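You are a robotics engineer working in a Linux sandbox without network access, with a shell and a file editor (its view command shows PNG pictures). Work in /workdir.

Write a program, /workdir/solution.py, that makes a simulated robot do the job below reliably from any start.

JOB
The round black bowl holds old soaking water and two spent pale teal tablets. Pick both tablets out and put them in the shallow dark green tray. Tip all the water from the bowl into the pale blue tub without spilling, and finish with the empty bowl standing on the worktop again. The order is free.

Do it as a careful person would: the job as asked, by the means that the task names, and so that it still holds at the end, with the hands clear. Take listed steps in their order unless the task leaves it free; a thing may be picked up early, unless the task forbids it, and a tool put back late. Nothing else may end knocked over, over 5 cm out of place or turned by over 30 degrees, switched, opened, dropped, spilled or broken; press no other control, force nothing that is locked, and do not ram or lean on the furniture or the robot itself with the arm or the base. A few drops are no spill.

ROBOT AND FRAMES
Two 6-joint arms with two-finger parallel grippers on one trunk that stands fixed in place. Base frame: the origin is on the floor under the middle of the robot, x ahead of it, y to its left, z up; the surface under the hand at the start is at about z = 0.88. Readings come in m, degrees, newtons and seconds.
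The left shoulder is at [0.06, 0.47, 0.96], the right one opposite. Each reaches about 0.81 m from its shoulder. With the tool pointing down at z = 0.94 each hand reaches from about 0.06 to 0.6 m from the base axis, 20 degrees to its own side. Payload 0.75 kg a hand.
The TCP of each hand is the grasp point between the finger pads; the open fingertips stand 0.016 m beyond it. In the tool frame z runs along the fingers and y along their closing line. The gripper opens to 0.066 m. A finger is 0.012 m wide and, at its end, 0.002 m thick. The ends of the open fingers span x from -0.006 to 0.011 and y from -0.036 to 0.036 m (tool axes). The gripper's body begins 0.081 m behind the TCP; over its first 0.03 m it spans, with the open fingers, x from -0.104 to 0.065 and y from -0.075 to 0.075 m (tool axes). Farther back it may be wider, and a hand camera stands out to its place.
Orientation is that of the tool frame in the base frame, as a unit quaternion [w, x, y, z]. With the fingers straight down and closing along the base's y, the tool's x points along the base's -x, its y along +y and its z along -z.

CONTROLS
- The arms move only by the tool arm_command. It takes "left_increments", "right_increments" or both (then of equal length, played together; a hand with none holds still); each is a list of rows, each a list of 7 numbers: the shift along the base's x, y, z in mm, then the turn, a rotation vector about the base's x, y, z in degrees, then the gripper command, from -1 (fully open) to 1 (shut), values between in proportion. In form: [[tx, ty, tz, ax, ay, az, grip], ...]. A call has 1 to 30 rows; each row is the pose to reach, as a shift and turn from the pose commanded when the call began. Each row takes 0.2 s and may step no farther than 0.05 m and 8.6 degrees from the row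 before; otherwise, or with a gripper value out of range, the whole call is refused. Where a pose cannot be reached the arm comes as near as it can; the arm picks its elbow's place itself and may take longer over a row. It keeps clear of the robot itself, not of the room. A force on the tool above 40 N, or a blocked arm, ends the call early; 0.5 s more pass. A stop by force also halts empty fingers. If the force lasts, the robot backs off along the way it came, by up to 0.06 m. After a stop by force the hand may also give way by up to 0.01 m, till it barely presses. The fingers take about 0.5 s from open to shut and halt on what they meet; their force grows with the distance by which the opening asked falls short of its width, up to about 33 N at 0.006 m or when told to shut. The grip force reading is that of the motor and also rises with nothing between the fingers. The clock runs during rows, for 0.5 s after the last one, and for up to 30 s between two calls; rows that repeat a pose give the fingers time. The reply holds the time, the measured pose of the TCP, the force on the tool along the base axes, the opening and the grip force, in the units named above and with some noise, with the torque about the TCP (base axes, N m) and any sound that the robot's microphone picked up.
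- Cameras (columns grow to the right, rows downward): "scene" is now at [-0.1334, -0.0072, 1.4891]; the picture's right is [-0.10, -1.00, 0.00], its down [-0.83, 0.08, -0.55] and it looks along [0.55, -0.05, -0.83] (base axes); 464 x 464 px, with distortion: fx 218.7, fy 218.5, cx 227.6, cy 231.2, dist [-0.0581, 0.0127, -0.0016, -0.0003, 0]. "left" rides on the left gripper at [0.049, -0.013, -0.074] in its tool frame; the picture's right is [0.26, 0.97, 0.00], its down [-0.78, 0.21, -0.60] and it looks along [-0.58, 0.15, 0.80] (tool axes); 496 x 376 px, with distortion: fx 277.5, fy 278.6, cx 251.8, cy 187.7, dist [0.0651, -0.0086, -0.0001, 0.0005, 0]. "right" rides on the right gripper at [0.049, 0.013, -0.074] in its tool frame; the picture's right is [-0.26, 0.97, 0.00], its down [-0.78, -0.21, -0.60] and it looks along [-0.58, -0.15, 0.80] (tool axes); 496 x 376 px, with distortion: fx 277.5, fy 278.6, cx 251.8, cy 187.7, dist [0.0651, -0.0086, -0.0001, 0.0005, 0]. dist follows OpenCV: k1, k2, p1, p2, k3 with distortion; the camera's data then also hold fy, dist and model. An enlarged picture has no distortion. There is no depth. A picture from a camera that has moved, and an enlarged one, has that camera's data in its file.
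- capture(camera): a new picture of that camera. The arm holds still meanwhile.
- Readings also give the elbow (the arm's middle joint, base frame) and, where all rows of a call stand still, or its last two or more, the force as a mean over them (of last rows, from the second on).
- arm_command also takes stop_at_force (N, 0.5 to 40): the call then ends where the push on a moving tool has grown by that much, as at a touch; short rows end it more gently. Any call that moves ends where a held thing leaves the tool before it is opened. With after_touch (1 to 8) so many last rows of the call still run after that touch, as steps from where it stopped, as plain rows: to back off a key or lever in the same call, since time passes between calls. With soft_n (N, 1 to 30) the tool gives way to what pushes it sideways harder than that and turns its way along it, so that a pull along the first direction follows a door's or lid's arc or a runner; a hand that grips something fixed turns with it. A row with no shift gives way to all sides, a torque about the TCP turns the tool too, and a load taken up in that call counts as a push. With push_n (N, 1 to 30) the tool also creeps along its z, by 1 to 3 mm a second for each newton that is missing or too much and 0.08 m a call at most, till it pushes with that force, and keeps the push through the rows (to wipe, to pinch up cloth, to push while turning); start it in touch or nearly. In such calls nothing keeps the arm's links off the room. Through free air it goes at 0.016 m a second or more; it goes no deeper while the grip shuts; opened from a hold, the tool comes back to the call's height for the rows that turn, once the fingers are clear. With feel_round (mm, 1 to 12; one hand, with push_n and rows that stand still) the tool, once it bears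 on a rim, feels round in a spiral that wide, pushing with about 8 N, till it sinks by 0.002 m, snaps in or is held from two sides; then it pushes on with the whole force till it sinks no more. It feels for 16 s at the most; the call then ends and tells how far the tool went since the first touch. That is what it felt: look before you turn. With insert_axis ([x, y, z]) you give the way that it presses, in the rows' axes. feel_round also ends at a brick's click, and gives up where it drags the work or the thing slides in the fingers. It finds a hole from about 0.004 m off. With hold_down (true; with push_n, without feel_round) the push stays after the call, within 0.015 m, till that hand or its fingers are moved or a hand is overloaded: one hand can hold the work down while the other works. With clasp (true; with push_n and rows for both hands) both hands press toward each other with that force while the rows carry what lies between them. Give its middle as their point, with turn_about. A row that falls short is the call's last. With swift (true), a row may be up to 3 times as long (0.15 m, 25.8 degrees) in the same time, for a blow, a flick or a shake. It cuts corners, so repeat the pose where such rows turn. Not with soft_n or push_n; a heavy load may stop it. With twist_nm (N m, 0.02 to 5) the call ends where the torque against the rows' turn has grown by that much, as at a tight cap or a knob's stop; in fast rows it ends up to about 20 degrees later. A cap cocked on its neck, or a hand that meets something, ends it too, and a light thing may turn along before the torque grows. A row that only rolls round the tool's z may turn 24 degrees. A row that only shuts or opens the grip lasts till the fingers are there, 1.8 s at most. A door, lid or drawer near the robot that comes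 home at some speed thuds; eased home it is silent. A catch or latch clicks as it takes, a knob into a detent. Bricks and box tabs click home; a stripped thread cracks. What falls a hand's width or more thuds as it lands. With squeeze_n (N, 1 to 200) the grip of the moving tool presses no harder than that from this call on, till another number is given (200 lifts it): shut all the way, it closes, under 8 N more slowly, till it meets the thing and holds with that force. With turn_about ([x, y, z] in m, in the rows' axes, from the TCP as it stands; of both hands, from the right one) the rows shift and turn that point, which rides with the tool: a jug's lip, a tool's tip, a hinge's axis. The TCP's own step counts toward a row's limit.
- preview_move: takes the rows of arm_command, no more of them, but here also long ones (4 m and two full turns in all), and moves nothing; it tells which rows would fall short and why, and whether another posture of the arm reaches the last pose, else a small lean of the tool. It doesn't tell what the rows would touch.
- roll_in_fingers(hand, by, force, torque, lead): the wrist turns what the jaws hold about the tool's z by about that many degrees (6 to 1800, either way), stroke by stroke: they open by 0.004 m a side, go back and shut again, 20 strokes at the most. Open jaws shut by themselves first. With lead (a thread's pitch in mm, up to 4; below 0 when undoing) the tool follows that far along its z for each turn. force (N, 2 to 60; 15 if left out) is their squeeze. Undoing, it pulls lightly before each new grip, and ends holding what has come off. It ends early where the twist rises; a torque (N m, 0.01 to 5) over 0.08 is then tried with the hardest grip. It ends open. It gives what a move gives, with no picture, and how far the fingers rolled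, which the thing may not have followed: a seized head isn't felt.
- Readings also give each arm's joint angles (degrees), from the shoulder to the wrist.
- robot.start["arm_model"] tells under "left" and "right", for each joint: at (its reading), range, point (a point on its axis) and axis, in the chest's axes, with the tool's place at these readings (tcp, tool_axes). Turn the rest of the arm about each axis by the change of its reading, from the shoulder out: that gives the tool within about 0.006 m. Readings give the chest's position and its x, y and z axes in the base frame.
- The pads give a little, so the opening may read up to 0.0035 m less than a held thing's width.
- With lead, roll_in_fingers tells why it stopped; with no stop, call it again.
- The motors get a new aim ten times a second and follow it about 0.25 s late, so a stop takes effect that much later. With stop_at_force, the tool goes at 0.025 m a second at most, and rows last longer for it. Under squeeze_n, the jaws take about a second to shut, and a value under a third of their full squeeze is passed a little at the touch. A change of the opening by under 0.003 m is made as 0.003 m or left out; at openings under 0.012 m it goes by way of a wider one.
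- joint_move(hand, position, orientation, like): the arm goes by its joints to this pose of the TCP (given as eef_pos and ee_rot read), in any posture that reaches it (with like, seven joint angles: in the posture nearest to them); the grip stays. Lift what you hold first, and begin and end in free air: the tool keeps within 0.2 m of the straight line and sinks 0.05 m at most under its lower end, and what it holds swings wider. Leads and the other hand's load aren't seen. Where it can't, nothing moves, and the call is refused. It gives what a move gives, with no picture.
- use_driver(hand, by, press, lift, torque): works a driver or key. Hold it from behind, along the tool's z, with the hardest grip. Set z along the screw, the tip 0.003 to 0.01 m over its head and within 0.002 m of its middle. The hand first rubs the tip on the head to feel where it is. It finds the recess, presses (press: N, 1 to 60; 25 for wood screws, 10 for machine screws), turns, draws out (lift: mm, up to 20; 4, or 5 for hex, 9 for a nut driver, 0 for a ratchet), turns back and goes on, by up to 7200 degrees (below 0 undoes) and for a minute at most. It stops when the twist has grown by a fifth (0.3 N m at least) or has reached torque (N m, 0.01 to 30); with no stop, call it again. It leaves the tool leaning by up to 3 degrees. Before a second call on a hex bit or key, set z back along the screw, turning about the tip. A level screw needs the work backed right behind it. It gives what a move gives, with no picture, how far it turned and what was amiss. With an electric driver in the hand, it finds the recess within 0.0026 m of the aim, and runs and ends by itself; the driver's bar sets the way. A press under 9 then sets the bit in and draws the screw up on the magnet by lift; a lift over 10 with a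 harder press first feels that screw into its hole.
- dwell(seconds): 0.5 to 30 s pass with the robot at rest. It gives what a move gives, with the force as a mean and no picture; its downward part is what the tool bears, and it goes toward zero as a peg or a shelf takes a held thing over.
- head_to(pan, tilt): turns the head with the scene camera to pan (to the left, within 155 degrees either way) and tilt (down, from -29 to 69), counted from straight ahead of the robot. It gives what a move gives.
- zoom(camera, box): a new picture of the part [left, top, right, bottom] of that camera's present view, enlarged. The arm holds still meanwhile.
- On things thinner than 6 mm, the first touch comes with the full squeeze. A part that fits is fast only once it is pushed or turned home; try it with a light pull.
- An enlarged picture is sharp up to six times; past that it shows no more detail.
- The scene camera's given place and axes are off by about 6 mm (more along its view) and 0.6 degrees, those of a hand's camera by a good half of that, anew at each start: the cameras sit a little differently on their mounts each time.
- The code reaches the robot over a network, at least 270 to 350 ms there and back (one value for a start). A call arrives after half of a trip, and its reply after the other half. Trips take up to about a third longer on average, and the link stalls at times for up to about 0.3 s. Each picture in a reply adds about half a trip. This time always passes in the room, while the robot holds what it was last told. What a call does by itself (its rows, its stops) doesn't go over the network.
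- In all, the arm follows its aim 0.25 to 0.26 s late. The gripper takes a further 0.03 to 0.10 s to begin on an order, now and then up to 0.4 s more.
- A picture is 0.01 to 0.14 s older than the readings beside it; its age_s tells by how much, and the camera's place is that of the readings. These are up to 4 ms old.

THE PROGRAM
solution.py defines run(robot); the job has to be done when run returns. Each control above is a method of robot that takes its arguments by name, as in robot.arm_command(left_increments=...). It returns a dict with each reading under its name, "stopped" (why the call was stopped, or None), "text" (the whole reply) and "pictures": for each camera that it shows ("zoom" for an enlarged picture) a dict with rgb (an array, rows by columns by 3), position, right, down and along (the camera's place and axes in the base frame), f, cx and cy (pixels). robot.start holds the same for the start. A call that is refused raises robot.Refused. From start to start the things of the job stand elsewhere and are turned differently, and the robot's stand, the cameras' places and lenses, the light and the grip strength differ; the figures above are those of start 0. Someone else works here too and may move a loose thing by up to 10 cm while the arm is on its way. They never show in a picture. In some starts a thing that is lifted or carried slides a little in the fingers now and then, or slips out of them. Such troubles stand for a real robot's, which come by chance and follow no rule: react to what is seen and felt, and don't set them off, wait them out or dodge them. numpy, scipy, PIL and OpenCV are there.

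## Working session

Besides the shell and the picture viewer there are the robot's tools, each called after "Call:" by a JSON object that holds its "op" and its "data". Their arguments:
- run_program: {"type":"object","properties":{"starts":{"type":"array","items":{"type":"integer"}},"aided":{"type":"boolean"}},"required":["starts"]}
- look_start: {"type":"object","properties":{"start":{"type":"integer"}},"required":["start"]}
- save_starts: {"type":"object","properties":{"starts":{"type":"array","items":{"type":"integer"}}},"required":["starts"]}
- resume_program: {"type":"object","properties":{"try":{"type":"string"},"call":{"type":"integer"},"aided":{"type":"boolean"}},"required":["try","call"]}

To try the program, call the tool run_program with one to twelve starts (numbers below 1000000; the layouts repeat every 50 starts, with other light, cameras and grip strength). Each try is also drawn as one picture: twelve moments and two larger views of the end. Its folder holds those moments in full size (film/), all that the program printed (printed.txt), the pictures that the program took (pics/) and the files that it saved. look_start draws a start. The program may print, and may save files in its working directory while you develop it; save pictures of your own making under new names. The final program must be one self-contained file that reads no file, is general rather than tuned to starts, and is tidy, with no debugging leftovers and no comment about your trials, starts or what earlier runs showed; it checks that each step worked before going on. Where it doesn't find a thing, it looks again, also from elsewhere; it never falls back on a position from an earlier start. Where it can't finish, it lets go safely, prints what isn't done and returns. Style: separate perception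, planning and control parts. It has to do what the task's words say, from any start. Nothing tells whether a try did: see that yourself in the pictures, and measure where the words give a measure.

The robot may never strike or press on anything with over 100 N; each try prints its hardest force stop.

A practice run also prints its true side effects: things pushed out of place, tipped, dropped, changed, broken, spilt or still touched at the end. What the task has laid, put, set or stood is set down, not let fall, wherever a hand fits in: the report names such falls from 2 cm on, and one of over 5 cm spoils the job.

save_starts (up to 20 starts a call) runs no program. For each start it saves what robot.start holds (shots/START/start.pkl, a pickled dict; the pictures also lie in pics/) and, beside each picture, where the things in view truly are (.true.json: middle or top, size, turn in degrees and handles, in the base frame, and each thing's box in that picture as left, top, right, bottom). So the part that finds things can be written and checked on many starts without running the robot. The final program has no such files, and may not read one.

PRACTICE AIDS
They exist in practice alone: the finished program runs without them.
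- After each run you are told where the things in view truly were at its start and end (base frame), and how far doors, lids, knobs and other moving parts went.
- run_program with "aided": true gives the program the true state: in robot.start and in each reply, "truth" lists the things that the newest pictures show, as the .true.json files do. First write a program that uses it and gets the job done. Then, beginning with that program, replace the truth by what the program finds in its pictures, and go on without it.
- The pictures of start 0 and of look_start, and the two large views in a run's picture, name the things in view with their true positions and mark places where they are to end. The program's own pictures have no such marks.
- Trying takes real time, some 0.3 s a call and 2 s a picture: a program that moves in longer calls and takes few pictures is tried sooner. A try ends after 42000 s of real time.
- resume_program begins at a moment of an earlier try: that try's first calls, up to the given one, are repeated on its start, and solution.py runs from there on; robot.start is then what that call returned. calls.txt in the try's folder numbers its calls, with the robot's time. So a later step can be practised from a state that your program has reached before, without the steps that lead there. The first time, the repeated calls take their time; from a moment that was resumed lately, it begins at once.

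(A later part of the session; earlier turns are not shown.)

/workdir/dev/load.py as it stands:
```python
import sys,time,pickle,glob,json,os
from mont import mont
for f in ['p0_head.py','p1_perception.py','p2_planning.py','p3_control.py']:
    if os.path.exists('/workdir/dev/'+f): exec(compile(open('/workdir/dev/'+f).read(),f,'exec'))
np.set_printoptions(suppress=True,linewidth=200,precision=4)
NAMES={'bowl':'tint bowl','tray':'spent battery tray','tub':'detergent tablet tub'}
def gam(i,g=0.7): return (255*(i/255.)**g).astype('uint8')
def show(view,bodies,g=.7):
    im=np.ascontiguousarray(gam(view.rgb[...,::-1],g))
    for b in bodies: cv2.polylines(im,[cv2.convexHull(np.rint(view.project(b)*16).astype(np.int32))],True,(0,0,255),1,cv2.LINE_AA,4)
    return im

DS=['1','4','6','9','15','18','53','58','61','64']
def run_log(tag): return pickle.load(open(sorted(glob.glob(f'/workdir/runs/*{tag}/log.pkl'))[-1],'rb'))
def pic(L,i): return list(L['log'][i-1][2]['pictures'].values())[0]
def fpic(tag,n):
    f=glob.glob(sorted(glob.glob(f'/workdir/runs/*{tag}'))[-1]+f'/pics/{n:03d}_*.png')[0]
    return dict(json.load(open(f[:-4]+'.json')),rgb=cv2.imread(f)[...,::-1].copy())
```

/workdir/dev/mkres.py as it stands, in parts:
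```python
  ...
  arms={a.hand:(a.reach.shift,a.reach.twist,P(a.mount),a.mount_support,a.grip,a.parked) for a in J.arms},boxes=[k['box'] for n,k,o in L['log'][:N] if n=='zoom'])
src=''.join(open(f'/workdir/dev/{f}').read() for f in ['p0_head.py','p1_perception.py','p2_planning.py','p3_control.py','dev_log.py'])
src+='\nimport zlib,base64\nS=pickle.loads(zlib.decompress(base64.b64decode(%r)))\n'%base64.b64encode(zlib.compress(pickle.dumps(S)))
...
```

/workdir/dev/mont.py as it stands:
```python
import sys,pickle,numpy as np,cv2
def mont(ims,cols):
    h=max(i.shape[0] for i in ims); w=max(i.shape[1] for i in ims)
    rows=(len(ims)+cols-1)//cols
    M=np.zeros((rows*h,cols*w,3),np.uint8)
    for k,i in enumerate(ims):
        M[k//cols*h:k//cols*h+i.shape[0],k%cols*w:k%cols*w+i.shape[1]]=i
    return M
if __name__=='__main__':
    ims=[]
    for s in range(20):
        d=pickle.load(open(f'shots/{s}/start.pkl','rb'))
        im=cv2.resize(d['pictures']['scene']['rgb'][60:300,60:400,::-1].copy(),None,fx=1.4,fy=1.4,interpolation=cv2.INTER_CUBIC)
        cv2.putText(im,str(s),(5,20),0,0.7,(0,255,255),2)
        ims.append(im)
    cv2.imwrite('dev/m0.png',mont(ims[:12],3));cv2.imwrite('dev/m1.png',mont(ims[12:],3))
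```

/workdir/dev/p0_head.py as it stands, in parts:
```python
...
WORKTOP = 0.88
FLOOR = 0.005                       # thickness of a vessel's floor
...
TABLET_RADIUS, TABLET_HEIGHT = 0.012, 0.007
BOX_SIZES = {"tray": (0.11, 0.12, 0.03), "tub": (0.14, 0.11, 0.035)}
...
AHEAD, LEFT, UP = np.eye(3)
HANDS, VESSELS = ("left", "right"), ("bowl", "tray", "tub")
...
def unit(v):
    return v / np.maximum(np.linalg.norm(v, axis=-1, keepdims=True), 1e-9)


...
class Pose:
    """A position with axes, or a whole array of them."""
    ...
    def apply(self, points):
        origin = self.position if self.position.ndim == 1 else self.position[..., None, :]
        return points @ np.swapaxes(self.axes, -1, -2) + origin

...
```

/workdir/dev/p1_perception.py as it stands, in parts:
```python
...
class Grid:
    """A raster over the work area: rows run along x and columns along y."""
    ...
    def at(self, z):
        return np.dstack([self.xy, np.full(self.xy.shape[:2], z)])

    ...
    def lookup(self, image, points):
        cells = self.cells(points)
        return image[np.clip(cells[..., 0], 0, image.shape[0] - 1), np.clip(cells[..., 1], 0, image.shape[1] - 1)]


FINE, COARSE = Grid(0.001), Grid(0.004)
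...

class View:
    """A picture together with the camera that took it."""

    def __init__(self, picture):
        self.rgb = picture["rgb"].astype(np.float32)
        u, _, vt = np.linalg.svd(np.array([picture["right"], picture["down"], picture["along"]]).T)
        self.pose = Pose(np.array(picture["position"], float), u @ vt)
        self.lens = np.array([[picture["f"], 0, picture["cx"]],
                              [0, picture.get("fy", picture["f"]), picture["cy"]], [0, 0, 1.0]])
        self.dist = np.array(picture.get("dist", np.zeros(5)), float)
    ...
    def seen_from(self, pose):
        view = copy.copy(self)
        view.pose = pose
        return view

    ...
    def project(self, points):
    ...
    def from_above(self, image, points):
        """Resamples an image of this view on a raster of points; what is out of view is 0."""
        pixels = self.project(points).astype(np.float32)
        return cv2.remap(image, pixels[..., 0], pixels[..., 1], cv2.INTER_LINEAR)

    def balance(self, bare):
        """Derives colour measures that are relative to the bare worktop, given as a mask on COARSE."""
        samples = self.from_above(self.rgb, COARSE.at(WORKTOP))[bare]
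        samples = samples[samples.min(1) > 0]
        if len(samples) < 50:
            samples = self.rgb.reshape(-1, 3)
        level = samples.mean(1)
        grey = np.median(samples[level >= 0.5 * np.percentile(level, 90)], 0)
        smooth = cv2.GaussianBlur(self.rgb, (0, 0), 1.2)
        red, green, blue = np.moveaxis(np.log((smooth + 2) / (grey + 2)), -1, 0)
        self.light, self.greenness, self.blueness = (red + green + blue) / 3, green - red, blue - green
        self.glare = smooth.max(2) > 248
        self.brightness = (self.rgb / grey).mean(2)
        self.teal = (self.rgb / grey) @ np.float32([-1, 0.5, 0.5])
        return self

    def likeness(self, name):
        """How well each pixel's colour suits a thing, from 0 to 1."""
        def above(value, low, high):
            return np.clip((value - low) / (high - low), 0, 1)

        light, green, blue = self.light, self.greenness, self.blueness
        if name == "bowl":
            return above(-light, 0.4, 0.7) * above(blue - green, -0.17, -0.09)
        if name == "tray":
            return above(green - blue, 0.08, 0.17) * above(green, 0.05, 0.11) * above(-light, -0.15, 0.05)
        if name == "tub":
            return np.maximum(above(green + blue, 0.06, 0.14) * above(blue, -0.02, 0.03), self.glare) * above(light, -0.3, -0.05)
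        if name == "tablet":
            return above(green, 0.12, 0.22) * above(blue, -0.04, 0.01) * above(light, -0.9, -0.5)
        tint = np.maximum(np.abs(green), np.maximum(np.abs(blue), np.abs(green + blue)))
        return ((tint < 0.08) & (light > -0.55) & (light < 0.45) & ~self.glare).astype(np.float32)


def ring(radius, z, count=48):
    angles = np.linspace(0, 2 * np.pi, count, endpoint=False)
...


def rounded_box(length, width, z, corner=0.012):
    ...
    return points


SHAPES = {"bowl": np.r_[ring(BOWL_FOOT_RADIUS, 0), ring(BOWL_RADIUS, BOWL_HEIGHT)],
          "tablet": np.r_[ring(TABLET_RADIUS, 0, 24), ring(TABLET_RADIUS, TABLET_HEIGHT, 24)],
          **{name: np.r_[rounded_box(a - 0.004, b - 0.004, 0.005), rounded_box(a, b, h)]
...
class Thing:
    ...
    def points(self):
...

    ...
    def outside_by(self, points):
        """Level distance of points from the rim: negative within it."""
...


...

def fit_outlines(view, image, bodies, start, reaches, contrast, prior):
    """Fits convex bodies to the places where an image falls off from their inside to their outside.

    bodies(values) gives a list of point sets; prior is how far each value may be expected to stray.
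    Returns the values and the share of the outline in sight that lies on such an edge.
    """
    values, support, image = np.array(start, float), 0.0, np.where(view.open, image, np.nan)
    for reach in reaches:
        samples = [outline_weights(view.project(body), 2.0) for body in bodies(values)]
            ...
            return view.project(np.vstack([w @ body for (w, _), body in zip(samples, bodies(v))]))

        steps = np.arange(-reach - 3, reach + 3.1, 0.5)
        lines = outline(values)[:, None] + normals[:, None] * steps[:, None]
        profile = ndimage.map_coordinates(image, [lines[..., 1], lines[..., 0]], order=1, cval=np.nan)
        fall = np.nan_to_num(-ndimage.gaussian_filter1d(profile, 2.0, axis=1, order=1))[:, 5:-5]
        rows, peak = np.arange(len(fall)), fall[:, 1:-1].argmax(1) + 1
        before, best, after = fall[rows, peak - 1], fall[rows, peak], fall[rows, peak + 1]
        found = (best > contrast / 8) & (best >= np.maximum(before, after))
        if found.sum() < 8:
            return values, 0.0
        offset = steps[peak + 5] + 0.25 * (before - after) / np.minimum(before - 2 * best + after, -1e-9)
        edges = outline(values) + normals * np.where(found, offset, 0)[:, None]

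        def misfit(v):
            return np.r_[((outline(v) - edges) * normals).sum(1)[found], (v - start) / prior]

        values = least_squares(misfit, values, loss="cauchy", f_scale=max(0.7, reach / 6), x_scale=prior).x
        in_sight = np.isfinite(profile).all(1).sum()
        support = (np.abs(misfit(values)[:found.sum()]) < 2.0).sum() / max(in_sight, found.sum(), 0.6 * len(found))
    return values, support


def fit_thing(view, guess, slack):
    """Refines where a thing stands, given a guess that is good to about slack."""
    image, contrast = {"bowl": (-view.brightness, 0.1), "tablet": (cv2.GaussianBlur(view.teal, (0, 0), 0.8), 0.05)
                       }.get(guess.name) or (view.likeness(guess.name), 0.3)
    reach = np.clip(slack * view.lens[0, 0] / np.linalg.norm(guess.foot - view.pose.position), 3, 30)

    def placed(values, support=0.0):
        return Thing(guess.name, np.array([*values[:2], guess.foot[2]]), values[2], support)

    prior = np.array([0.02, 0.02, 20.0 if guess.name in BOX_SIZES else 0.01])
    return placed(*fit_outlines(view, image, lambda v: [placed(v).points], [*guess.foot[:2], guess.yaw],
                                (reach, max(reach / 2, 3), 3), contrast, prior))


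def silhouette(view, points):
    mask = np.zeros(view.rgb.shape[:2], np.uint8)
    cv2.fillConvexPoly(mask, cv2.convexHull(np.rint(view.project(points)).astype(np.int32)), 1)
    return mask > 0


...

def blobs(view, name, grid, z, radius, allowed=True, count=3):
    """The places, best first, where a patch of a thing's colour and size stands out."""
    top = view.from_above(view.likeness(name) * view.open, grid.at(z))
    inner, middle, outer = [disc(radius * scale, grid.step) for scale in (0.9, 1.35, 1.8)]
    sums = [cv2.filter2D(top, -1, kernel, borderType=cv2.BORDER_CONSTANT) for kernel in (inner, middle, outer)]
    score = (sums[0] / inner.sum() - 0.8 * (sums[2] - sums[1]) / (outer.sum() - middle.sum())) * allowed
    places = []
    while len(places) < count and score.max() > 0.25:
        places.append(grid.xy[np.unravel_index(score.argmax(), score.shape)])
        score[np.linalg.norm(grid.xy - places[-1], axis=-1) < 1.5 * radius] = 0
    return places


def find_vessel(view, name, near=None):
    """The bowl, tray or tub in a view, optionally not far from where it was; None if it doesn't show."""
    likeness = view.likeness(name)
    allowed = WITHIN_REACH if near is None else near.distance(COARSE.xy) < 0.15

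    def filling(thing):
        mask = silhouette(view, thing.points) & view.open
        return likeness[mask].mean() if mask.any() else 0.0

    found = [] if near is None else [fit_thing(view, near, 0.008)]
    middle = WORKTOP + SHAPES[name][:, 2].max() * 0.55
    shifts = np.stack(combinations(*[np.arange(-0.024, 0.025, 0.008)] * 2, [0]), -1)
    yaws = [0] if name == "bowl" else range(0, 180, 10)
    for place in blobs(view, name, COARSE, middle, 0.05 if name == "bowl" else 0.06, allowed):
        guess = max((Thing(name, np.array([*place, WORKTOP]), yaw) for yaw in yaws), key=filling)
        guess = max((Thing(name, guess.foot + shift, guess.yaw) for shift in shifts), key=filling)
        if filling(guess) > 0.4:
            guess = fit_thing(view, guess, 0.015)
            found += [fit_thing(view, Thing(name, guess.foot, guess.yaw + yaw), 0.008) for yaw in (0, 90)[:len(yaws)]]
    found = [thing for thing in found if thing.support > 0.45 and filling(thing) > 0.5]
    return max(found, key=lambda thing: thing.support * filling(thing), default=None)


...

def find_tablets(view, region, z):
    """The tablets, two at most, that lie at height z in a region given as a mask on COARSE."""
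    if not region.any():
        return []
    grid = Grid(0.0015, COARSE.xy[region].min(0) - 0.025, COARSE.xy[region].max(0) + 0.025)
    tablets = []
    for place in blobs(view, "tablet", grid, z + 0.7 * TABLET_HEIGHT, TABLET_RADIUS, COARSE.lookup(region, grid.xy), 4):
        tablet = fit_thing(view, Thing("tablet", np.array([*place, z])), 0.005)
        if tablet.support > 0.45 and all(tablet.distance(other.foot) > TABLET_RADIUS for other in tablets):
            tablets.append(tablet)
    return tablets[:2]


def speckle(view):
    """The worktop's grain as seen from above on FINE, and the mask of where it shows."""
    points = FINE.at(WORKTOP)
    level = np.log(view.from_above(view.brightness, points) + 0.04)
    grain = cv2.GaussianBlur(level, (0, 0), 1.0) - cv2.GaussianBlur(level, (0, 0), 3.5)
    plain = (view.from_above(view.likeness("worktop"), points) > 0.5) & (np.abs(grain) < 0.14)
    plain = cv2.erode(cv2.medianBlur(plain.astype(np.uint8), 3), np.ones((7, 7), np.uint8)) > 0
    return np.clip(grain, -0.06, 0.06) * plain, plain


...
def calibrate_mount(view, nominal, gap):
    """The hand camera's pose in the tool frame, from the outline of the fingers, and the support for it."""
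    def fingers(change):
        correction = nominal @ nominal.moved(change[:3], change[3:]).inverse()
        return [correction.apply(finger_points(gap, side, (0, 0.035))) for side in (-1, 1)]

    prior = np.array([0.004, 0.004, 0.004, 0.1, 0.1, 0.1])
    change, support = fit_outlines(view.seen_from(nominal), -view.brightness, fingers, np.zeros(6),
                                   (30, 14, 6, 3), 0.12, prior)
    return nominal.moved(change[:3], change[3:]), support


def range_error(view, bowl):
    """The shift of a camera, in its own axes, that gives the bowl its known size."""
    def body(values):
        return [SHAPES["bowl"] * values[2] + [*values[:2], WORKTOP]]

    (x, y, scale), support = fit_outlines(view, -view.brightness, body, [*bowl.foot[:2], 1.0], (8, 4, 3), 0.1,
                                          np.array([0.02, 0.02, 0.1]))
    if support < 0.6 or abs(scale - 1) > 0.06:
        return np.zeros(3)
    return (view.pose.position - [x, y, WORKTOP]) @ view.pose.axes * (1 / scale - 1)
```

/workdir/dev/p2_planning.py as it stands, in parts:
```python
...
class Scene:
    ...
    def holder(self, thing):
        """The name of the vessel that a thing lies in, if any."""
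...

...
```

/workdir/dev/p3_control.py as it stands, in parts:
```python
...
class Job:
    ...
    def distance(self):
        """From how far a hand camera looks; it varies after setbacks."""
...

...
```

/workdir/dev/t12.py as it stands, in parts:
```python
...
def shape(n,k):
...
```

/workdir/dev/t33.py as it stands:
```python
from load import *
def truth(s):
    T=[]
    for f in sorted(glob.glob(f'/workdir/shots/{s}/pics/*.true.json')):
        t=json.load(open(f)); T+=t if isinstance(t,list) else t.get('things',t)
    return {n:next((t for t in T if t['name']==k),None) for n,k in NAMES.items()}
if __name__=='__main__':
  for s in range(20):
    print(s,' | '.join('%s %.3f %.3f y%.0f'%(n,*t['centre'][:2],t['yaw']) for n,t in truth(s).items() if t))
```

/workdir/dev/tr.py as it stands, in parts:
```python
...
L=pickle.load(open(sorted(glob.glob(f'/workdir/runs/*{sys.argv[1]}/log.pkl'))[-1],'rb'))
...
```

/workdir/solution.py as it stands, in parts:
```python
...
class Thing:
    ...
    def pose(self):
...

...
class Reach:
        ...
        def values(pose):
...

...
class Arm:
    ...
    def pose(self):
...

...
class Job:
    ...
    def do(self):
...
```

View /workdir/dev/v.png

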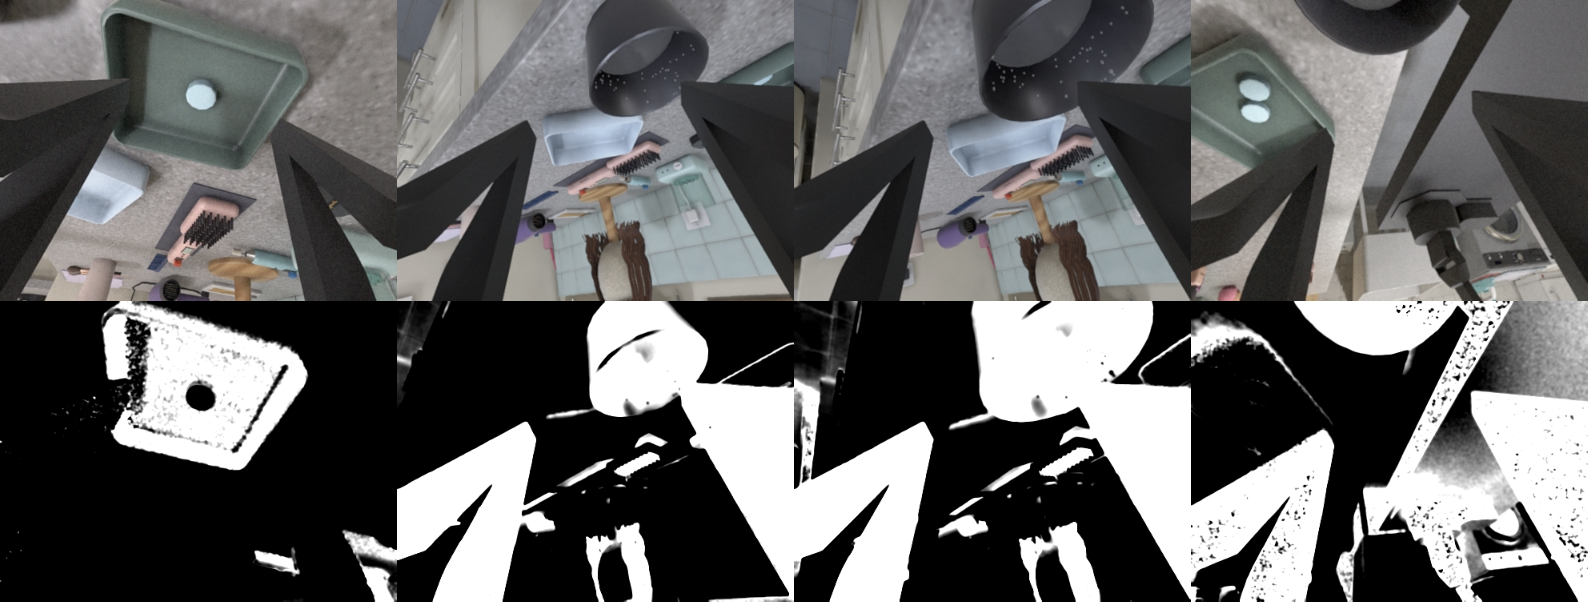

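```bash
cd /workdir/dev; cat > mkset.py <<'E'
# mkset.py RUN... : replays runs with their own code, saves every hand look / scene close-up (view, truth) to sets/RUN.pkl
import sys,pickle,glob,numpy as np,io,contextlib,types,os
os.makedirs('sets',exist_ok=True)
for tag in sys.argv[1:]:
    d=sorted(glob.glob(f'/workdir/runs/*{tag}'))[-1]; L=pickle.load(open(d+'/log.pkl','rb'))
    m=types.ModuleType('old'); sys.modules['old']=m; G=m.__dict__
    exec(compile(open(d+'/solution.py').read(),'old','exec'),G)
    class End(BaseException): pass
    class R:
        class Refused(Exception): pass
        start=L['start']; i=0
        def __getattr__(s,n):
            def f(**k):
                if s.i>=len(L['log']) or L['log'][s.i][0]!=n: raise End
                s.i+=1; return L['log'][s.i-1][2]
            return f
    r=R(); G['LOG']=G['Logged'](r); J=G['Job'](G['LOG']); out=[]
    def rec(kind,v,loc):
        if J.scene is None: return
        o=L['log'][r.i-1][2]
        out.append(dict(tag=tag,n=r.i,kind=kind,located=loc,pic=list(o['pictures'].values())[0],pose=(v.pose.position,v.pose.axes),open=np.packbits(v.open),bare=J.worktop.bare,truth=o.get('truth'),
            known={n:(t.foot.copy(),t.yaw) for n,t in J.scene.vessels.items()},carrying=J.carrier and ('bowl' if J.hold is not None else 'tablet'),poured=J.poured))
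    look=G['Arm'].look; cu=G['Head'].close_up
    def look2(s,*a):
        x=look(s,*a); rec('hand',*x) if isinstance(x,tuple) else rec('hand',x,s.located); return x
    def cu2(s,p,spread):
        v=cu(s,p,spread); rec('scene%.2f'%spread,v,True); return v
    G['Arm'].look=look2; G['Head'].close_up=cu2
    try:
        with contextlib.redirect_stdout(io.StringIO()): J.do()
    except End: pass
    pickle.dump(out,open(f'sets/{tag}.pkl','wb')); print(tag,r.i,len(L['log']),len(out),flush=True)
E
(python3 mkset.py 012_start0 012_start1 012_start2 & python3 mkset.py 012_start3 012_start4 012_start6; wait); python3 tr.py 012_start4 140 200
```

```text
012_start0 207 207 30
012_start3 194 194 30
012_start1 175 175 24
012_start4 201 201 45
012_start2 167 167 37
012_start6 189 189 29
141 arm_ tab(624 94 887) tab(644 67 887) tray(631 76 895) | 142 arm_ tab(620 97 887) tab(640 70 887) tray(627 79 895) | 160 arm_ bowl(392 172 911 t1) | 161 arm_ bowl(393 172 964 t1) | 164 arm_ bowl(393 171 969 t1) | 165 arm_ bowl(394 171 974) | 166 arm_ bowl(403 20 983 t3) | 168 arm_ bowl(404 15 929) | 169 arm_ bowl(404 17 924 t2) | 171 arm_ bowl(403 15 917 t2) | 172 arm_ bowl(404 17 916 t2) | 175 arm_ bowl(401 15 915 t2) | 176 arm_ bowl(401 16 912 t2) | 177 arm_ bowl(403 16 912 t2) | 180 arm_ bowl(404 15 910) | 
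```

```bash
cd /workdir/dev; cat > ps.py <<'E'
from load import *
def records(pat='*'):
    for f in sorted(glob.glob(f'sets/{pat}.pkl')):
        R=pickle.load(open(f,'rb')); r0=R[0]
        T={t['name']:t for t in r0['truth']}
        off=np.mean([r0['known'][n][0][:2]-T[NAMES[n]]['centre'][:2] for n in VESSELS if NAMES[n] in T],0)
        for r in R:
            v=View(r['pic']).seen_from(Pose(*r['pose'])).balance(r['bare']); v.open=np.unpackbits(r['open'])[:v.open.size].reshape(v.open.shape)>0
            r['view']=v; r['off']=off; r['T']={}
            for n,k in NAMES.items():
                t=[t for t in r['truth'] if t['name']==k]
                if t and t[0]['centre'][2]<.916: r['T'][n]=Thing(n,np.r_[t[0]['centre'][:2]+off,WORKTOP],t[0]['yaw'])
            r['tabs']=[Thing('tablet',np.r_[t['centre'][:2]+off,t['foot_top_z'][0]]) for t in r['truth'] if t['name']=='cleaning tablet' and t['centre'][2]<.895]
            yield r
def visible(v,pts):
    p=np.rint(v.project(pts)).astype(int); ok=(p>=0).all(1)&(p<v.rgb.shape[1::-1]).all(1)
    ok[ok]=v.open[p[ok,1],p[ok,0]]; return ok
def tab_visible(v,t,holder):
    pts=t.points[24:]; ok=visible(v,pts)
    d=v.pose.position-pts; rim=pts+d*((WORKTOP+holder.height-pts[:,2:])/d[:,2:])
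    return (ok&(holder.outside_by(rim)<-.002)).mean()
E
cat > t36.py <<'E'
from ps import *
n=0;bad=[];err=[];ims=[]
for r in records(sys.argv[1] if len(sys.argv)>1 else '*'):
    v=r['view']
    if r['kind'] not in('hand','scene0.15'): continue
    for name in ('bowl','tray'):
        if name not in r['T']: continue
        H=r['T'][name]; tabs=[t for t in r['tabs'] if H.outside_by(t.foot)<0]
        if visible(v,H.points).mean()<.3 or np.linalg.norm(H.foot-v.pose.position)>(.3 if r['kind']=='hand' else 9): continue
        F=find_tablets(v,H.outside_by(COARSE.at(WORKTOP))<-.01,WORKTOP+FLOOR)
        why=[]
        for t in tabs:
            vis=tab_visible(v,t,H); d=min([f.distance(t.foot) for f in F],default=1)
            if vis>.75:
                n+=1
                if d>.008: why.append('miss')
                elif r['located']: err.append((d,min(F,key=lambda f:f.distance(t.foot)).support))
        for f in F:
            if min([f.distance(t.foot) for t in tabs],default=1)>.008: why.append('false')
        if why:
            bad.append((r['tag'],r['n'],name,why)); im=show(v,[f.points for f in F],.8); c=v.project(H.foot).astype(int); c=np.clip(c,110,np.array(im.shape[1::-1])-110)
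            im=im[c[1]-110:c[1]+110,c[0]-110:c[0]+110].copy(); cv2.putText(im,'%s %d'%(r['tag'][1:].replace('start',''),r['n']),(2,14),0,.45,(0,255,255),1); ims.append(im)
err=np.array(err); print(n,'visible',len(bad),'bad; err mm',np.percentile(err[:,0]*1000,[50,90,100]).round(1),'support',np.percentile(err[:,1],[0,10,50]).round(2)); print([b[1:] for b in bad])
if ims: cv2.imwrite('v.png',mont(ims[:32],8))
E
time python3 t36.py
```

```text
143 visible 12 bad; err mm [2.3 4.  4.6] support [0.46 0.54 0.69]
[(123, 'tray', ['miss']), (68, 'bowl', ['miss']), (85, 'tray', ['miss']), (102, 'bowl', ['miss']), (108, 'bowl', ['miss']), (115, 'bowl', ['miss']), (123, 'tray', ['miss']), (142, 'tray', ['miss']), (166, 'tray', ['miss']), (39, 'bowl', ['miss']), (53, 'bowl', ['miss']), (93, 'tray', ['miss'])]
real	0m8.023s
user	0m7.873s
sys	0m0.273s
```

View /workdir/dev/v.png

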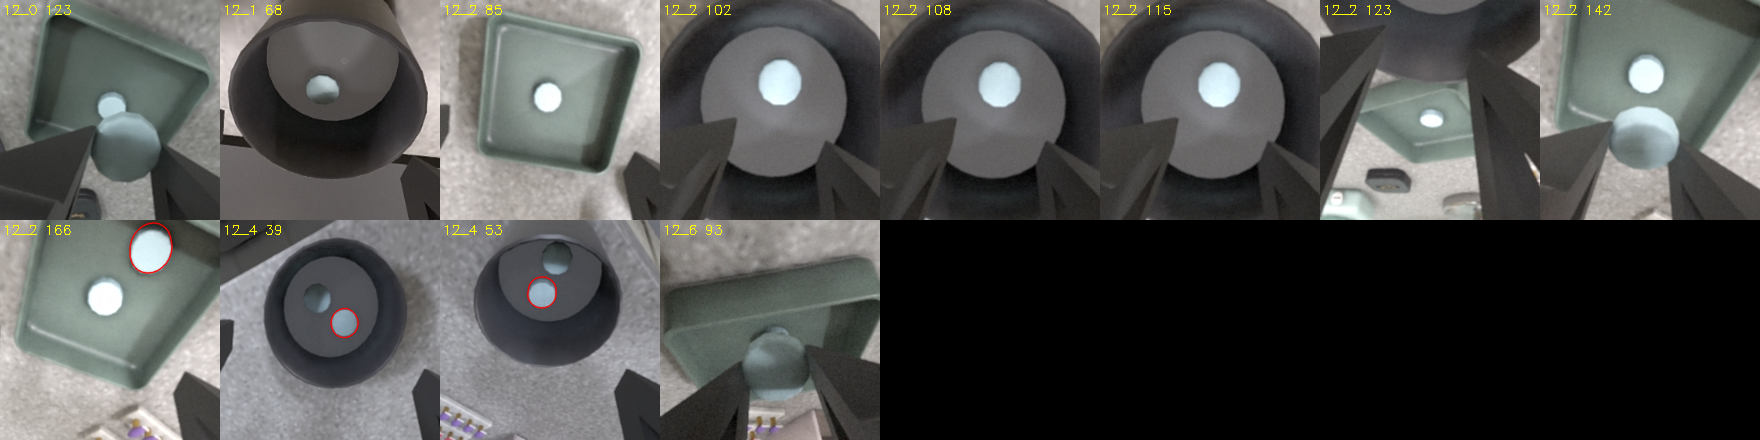

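```bash
cd /workdir/dev; cat > t37.py <<'E'
from ps import *
ims=[[],[],[],[]]
want={('012_start2',102),('012_start2',35),('012_start2',85),('012_start4',53),('012_start4',17),('012_start1',68),('012_start0',20),('012_start3',70),('012_start6',121)}
for r in records():
    if (r['tag'],r['n']) not in want or not r['tabs']: continue
    v=r['view']; t=min(r['tabs'],key=lambda t:np.linalg.norm(v.project(t.foot)-[250,100]))
    c=np.clip(v.project(t.foot).astype(int),50,np.array(v.rgb.shape[1::-1])-50); sl=np.s_[c[1]-50:c[1]+50,c[0]-50:c[0]+50]
    f=lambda x:cv2.resize(np.dstack([np.clip(x[sl],0,255)]*3).astype('uint8'),None,fx=2,fy=2)
    ims[0].append(cv2.resize(gam(v.rgb[...,::-1],.7)[sl],None,fx=2,fy=2)); ims[1].append(f(v.greenness*800+50)); ims[2].append(f(v.blueness*1200+128)); ims[3].append(f(v.light*120+190))
cv2.imwrite('v.png',mont(sum(ims,[]),len(ims[0])))
E
python3 t37.py
```

```text
(no output)
```

View /workdir/dev/v.png

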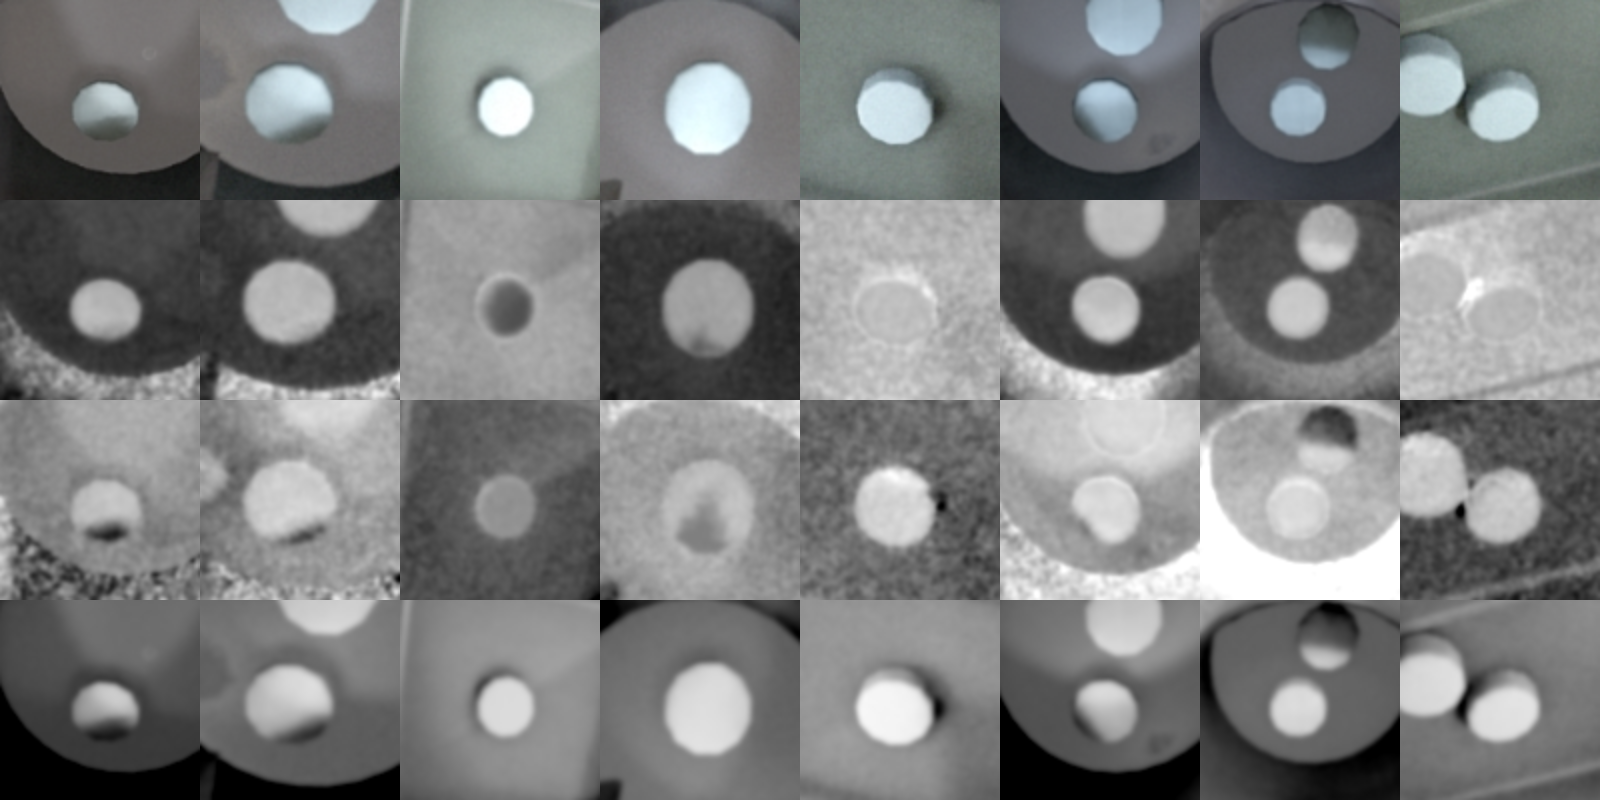

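```bash
cd /workdir/dev; python3 - <<'E'
from ps import *
L=run_log('012_start2'); print([t for t in L['start']['truth'] if 'bowl' in t['name']])
ims=[]; best={}
for r in records():
    if r['kind']!='hand' or 'bowl' not in r['T']: continue
    v=r['view']; H=r['T']['bowl']
    for t in r['tabs']:
        if H.outside_by(t.foot)<0 and tab_visible(v,t,H)>.95:
            d=v.pose.position-t.foot; a=np.degrees(np.arccos(unit(d)[2])); s=a/np.linalg.norm(d)
            if s>best.get(r['tag'],[0])[0]: best[r['tag']]=(s,a,v,t,r['n'])
for k,(s,a,v,t,n) in best.items():
    c=np.clip(v.project(t.foot).astype(int),40,np.array(v.rgb.shape[1::-1])-40); sl=np.s_[c[1]-40:c[1]+40,c[0]-40:c[0]+40]
    im=cv2.resize(gam(v.rgb[...,::-1],.6)[sl],None,fx=3.5,fy=3.5,interpolation=cv2.INTER_CUBIC); 
    side=np.linalg.norm(v.project(t.foot)-v.project(t.foot+.007*UP))*3.5
    cv2.putText(im,'%s a%.0f side%.0fpx'%(k[-6:],a,side),(2,14),0,.5,(0,255,255),1); ims.append(im)
cv2.imwrite('v.png',mont(ims,6))
E
```

```text
[{'name': 'tint bowl', 'centre': [0.342, 0.138, 0.91], 'size': [0.104, 0.099, 0.06], 'yaw': -24.0, 'tilt': 0, 'foot_top_z': [0.88, 0.94]}]
```

View /workdir/dev/v.png

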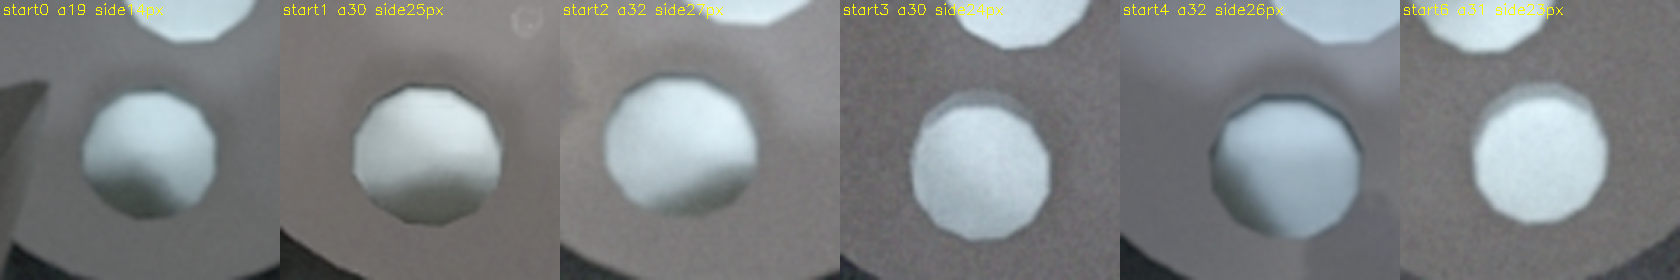

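```bash
cd /workdir/dev
python3 - <<'E'
s=open('p1_perception.py').read()
s=s.replace('''        self.teal = (self.rgb / grey) @ np.float32([-1, 0.5, 0.5])
''','')
s=s.replace('''        def above(value, low, high):
            return np.clip((value - low) / (high - low), 0, 1)

''','')
s=s.replace('''class View:
''','''def above(value, low, high):
    return np.clip((value - low) / (high - low), 0, 1)


class View:
''')
s=s.replace('''        if name == "tablet":
            return above(green, 0.12, 0.22) * above(blue, -0.04, 0.01) * above(light, -0.9, -0.5)
''','')
s=s.replace('''"""How well each pixel's colour suits a thing, from 0 to 1."""''','''"""How well each pixel's colour suits a vessel or the worktop, from 0 to 1."""''')
s=s.replace('''          "tablet": np.r_[ring(TABLET_RADIUS, 0, 24), ring(TABLET_RADIUS, TABLET_HEIGHT, 24)],''','''          "tablet": np.r_[ring(TABLET_RADIUS, TABLET_HEIGHT - 0.001, 24), ring(TABLET_RADIUS, TABLET_HEIGHT, 24)],''')
s=s.replace("found.sum()]) < 2.0).sum()","found.sum()]) < 0.7 * reach).sum()")
a=s.index('def fit_thing'); b=s.index('def silhouette')
s=s[:a]+'''def fit_thing(view, image, guess, slack):
    """Refines where a thing stands that is light in an image, given a guess that is good to about slack."""
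    scale = view.lens[0, 0] / np.linalg.norm(guess.foot - view.pose.position)
    reaches = np.clip(scale * np.array([slack, slack / 2, 0.0025]), 3, 30)

    def placed(values, support=0.0):
        return Thing(guess.name, np.array([*values[:2], guess.foot[2]]), values[2], support)

    prior = np.array([0.02, 0.02, 20.0 if guess.name in BOX_SIZES else 0.01])
    return placed(*fit_outlines(view, image, lambda v: [placed(v).points], [*guess.foot[:2], guess.yaw], reaches, prior))


'''+s[b:]
s=s.replace("def fit_outlines(view, image, bodies, start, reaches, contrast, prior):","def fit_outlines(view, image, bodies, start, reaches, prior):")
s=s.replace("found = (best > contrast / 8)","found = (best > 0.0375)")
s=s.replace('''fit_outlines(view.seen_from(nominal), -view.brightness, fingers, np.zeros(6),
                                   (30, 14, 6, 3), 0.12, prior)''','''fit_outlines(view.seen_from(nominal), view.darkness, fingers, np.zeros(6), (30, 14, 6, 3), prior)''')
s=s.replace('''fit_outlines(view, -view.brightness, body, [*bowl.foot[:2], 1.0], (8, 4, 3), 0.1,
''','''fit_outlines(view, view.darkness, body, [*bowl.foot[:2], 1.0], (8, 4, 3),
''')
s=s.replace('''        self.brightness = (self.rgb / grey).mean(2)
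''','''        self.brightness = (self.rgb / grey).mean(2)
        self.darkness = -3 * self.brightness
''')
s=s.replace('''def blobs(view, name, grid, z, radius, allowed=True, count=3):
    """The places, best first, where a patch of a thing's colour and size stands out."""
    top = view.from_above(view.likeness(name) * view.open, grid.at(z))''','''def blobs(view, image, grid, z, radius, allowed, count):
    """The places, best first, where a round patch at height z stands out in an image."""
    top = view.from_above(image * view.open, grid.at(z))''')
s=s.replace('''    likeness = view.likeness(name)
    allowed''','''    likeness = view.likeness(name)
    edges = view.darkness if name == "bowl" else likeness
    allowed''')
s=s.replace("fit_thing(view, near,","fit_thing(view, edges, near,").replace("fit_thing(view, guess, 0.015)","fit_thing(view, edges, guess, 0.015)").replace("fit_thing(view, Thing(name, guess.foot","fit_thing(view, edges, Thing(name, guess.foot")
s=s.replace('''blobs(view, name, COARSE, middle, 0.05 if name == "bowl" else 0.06, allowed)''','''blobs(view, likeness, COARSE, middle, 0.05 if name == "bowl" else 0.06, allowed, 3)''')
a=s.index('def find_tablets'); b=s.index('def speckle')
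s=s[:a]+'''def find_tablets(view, region, z):
    """The tablets that lie at height z in a region, a mask on COARSE: discs greener or lighter than it."""
    ground = region & (view.from_above(view.open.astype(np.float32), COARSE.at(z)) > 0.99)
    if not ground.any():
        return []
    level = np.exp(view.light)
    mint = view.greenness * level / (level + 0.25)
    usual_level, usual_mint = [np.median(view.from_above(image, COARSE.at(z))[ground]) for image in (level, mint)]
    image = np.maximum(above(mint - usual_mint, 0.02, 0.1), above(level - usual_level, 0.1, 0.6))
    grid = Grid(0.0015, COARSE.xy[ground].min(0) - 0.025, COARSE.xy[ground].max(0) + 0.025)
    tablets = []
    for place in blobs(view, image, grid, z + TABLET_HEIGHT, TABLET_RADIUS, COARSE.lookup(region, grid.xy), 4):
        tablet = fit_thing(view, image, Thing("tablet", np.array([*place, z])), 0.005)
        if tablet.support > 0.6 and all(tablet.distance(other.foot) > TABLET_RADIUS for other in tablets):
            tablets.append(tablet)
    return tablets[:2]


'''+s[b:]
open('p1_perception.py','w').write(s)
E
python3 t36.py
```

```text
143 visible 3 bad; err mm [2.  3.1 5.1] support [0.66 0.81 1.  ]
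[(166, 'tray', ['miss']), (93, 'tray', ['miss']), (124, 'tray', ['miss'])]
```

View /workdir/dev/v.png

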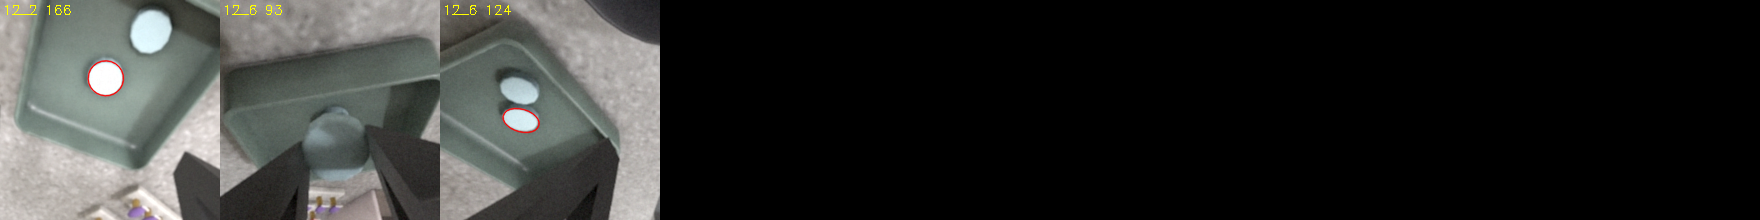

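```bash
cd /workdir/dev; python3 - <<'E'
from ps import *
import load
ft=load.fit_thing
def f2(*a):
    r=ft(*a); print('  ',a[2].foot,r.foot,r.support); return r
load.fit_thing=f2
for r in records():
    if (r['tag'][-1],r['n']) in [('2',166),('6',124)]:
        print([t.foot for t in r['tabs']]); H=r['T']['tray']; find_tablets(r['view'],H.outside_by(COARSE.at(WORKTOP))<-.01,WORKTOP+FLOOR)
E
cat > t38.py <<'E'
from ps import *
bad=[];err={};ims=[]
for r in records(sys.argv[1] if len(sys.argv)>1 else '*'):
    v=r['view']
    if r['kind'] not in('hand',): continue
    for name in ('bowl','tray'):
        if name not in r['T']: continue
        H=r['T'][name]; vis=visible(v,H.points[-24:] if name=='tray' else H.points[-48:]).mean()
        if vis<.5 or np.linalg.norm(H.foot-v.pose.position)>.3: continue
        F=find_vessel(v,name,Thing(name,*r['known'][name]))
        if F is None or F.distance(H.foot)>.006:
            bad.append((r['tag'][-1],r['n'],name)); im=show(v,[H.points] if F is None else [F.points],.8); im=cv2.resize(im,None,fx=.6,fy=.6)
            cv2.putText(im,'%s %d %s'%(r['tag'][1:].replace('start',''),r['n'],'none' if F is None else 'off'),(2,14),0,.45,(0,255,255),1); ims.append(im)
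        elif r['located']: err.setdefault(name,[]).append((F.distance(H.foot),F.support))
for n,e in err.items():
    e=np.array(e); print(n,len(e),'err mm',np.percentile(e[:,0]*1000,[50,90,100]).round(1),'support',np.percentile(e[:,1],[0,10,50]).round(2))
print(bad)
if ims: cv2.imwrite('v.png',mont(ims[:18],6))
E
time python3 t38.py
```

```text
[array([0.4643, 0.1203, 0.884 ]), array([0.5043, 0.1223, 0.884 ])]
   [0.501 0.122 0.885] [0.5009 0.1222 0.885 ] 1.0
   [0.462 0.119 0.885] [0.4637 0.1201 0.885 ] 0.5797101449275363
[array([0.4267, 0.1337, 0.884 ]), array([0.4237, 0.1047, 0.884 ])]
   [0.4245 0.1315 0.885 ] [0.4248 0.1325 0.885 ] 1.0
   [0.4215 0.103  0.885 ] [0.422  0.1022 0.885 ] 0.5454545454545454
bowl 56 err mm [1.6 2.6 3.8] support [0.47 0.63 0.8 ]
tray 22 err mm [2.6 5.3 5.8] support [0.51 0.58 0.64]
[('1', 92, 'tray'), ('2', 35, 'bowl'), ('2', 123, 'tray'), ('3', 70, 'tray'), ('6', 67, 'tray')]
real	0m15.376s
user	0m15.243s
sys	0m0.188s
```

```bash
cd /workdir/dev; sed -i 's/if tablet.support > 0.6 and/if tablet.support > 0.45 and/' p1_perception.py; python3 t36.py; python3 - <<'E'
from ps import *
ims=[]
for r in records():
    if (r['tag'][-1],r['n']) in [('2',85),('2',166),('3',70),('1',92),('6',67),('6',121),('4',75),('0',123)]:
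        H=r['T']['tray']; v=r['view']; F=fit_thing(v,v.likeness('tray'),Thing('tray',*r['known']['tray']),.008)
        im=show(v,[F.points],.8)[:260,50:450].copy(); cv2.putText(im,'%s %d %.2f'%(r['tag'][-1],r['n'],F.support),(2,14),0,.45,(0,255,255),1); ims.append(im)
cv2.imwrite('v.png',mont(ims,4))
E
```

```text
143 visible 2 bad; err mm [2.  3.1 5.1] support [0.55 0.8  1.  ]
[(47, 'tray', ['false']), (93, 'tray', ['miss'])]
```

View /workdir/dev/v.png

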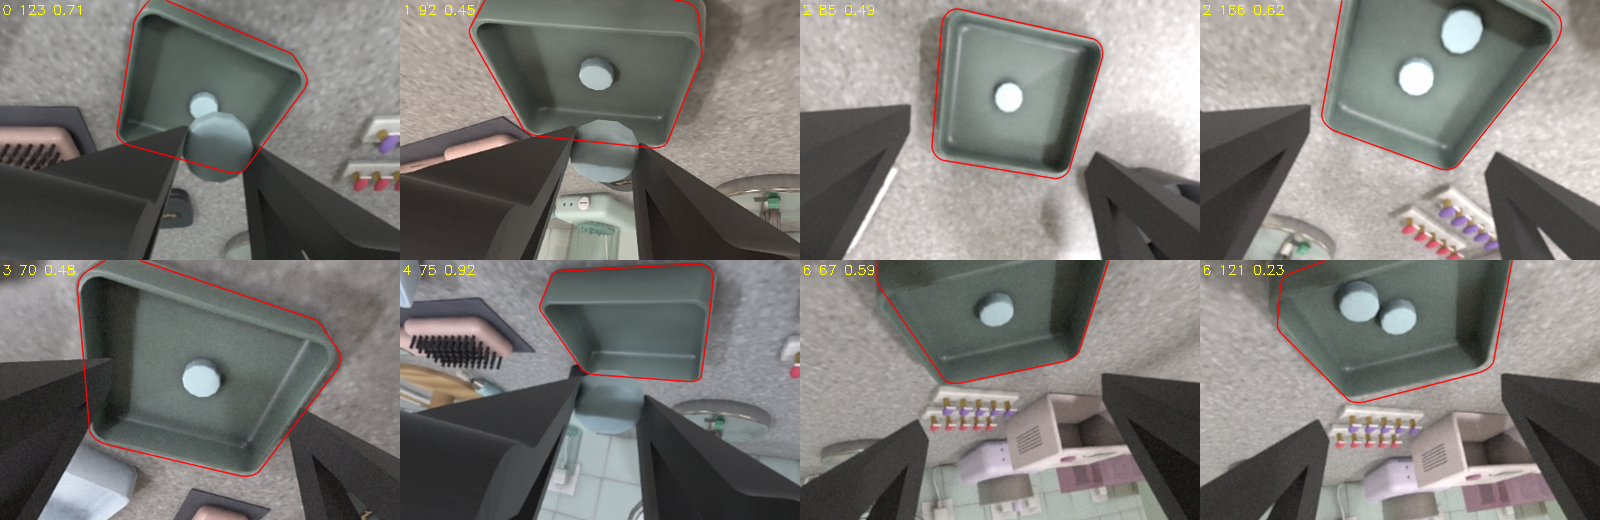

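```bash
cd /workdir/dev; python3 - <<'E'
from t33 import *
print({(n,tuple(t['size'])) for s in range(20) for n,t in truth(s).items() if t})
from ps import *
out={}
for r in records():
    if 'tray' not in r['T'] or not r['located'] or r['kind'] in('scene0.27',): continue
    H=r['T']['tray']; v=r['view']
    if visible(v,H.points[-24:]).mean()<.75 or (r['kind']=='hand' and np.linalg.norm(H.foot-v.pose.position)>.33): continue
    def body(x): return [Thing('tray',np.r_[x[:2],WORKTOP],x[2]).pose.apply(np.r_[rounded_box(x[3]-.004,x[4]-.004,.005),rounded_box(x[3],x[4],.03)])]
    x,s=fit_outlines(v,v.likeness('tray'),body,[*H.foot[:2],H.yaw,.11,.12],(10,6,4,3),np.array([.02,.02,20,.02,.02]))
    if s>.6: out.setdefault((r['tag'],r['kind']),[]).append([x[3]*1000,x[4]*1000,s])
for k,v in out.items(): print(k,len(v),np.median(v,0).round(2))
E
```

```text
{('tray', (0.11, 0.12, 0.03)), ('bowl', (0.104, 0.099, 0.06)), ('tub', (0.14, 0.11, 0.035))}
('012_start0', 'scene0.15') 3 [109.11 117.5    0.93]
('012_start0', 'scene0.45') 5 [106.85 115.43   1.  ]
('012_start0', 'hand') 2 [115.96 117.14   0.94]
('012_start1', 'scene0.15') 2 [109.7  118.16   0.95]
('012_start1', 'scene0.45') 5 [107.35 116.09   1.  ]
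('012_start1', 'hand') 4 [106.3  116.44   0.82]
('012_start2', 'scene0.15') 3 [108.68 117.22   0.96]
('012_start2', 'scene0.45') 5 [106.67 114.18   1.  ]
('012_start2', 'hand') 3 [106.3  115.86   1.  ]
('012_start3', 'scene0.15') 3 [108.63 118.16   0.99]
('012_start3', 'scene0.45') 6 [107.02 116.11   1.  ]
('012_start3', 'hand') 2 [105.43 116.33   0.87]
('012_start4', 'scene0.15') 3 [109.74 118.9    1.  ]
('012_start4', 'scene0.45') 7 [106.75 116.55   1.  ]
('012_start4', 'hand') 4 [108.06 117.67   0.98]
('012_start6', 'scene0.15') 3 [108.53 118.07   0.98]
('012_start6', 'hand') 4 [106.71 116.64   0.9 ]
('012_start6', 'scene0.45') 8 [105.82 116.95   0.91]
```

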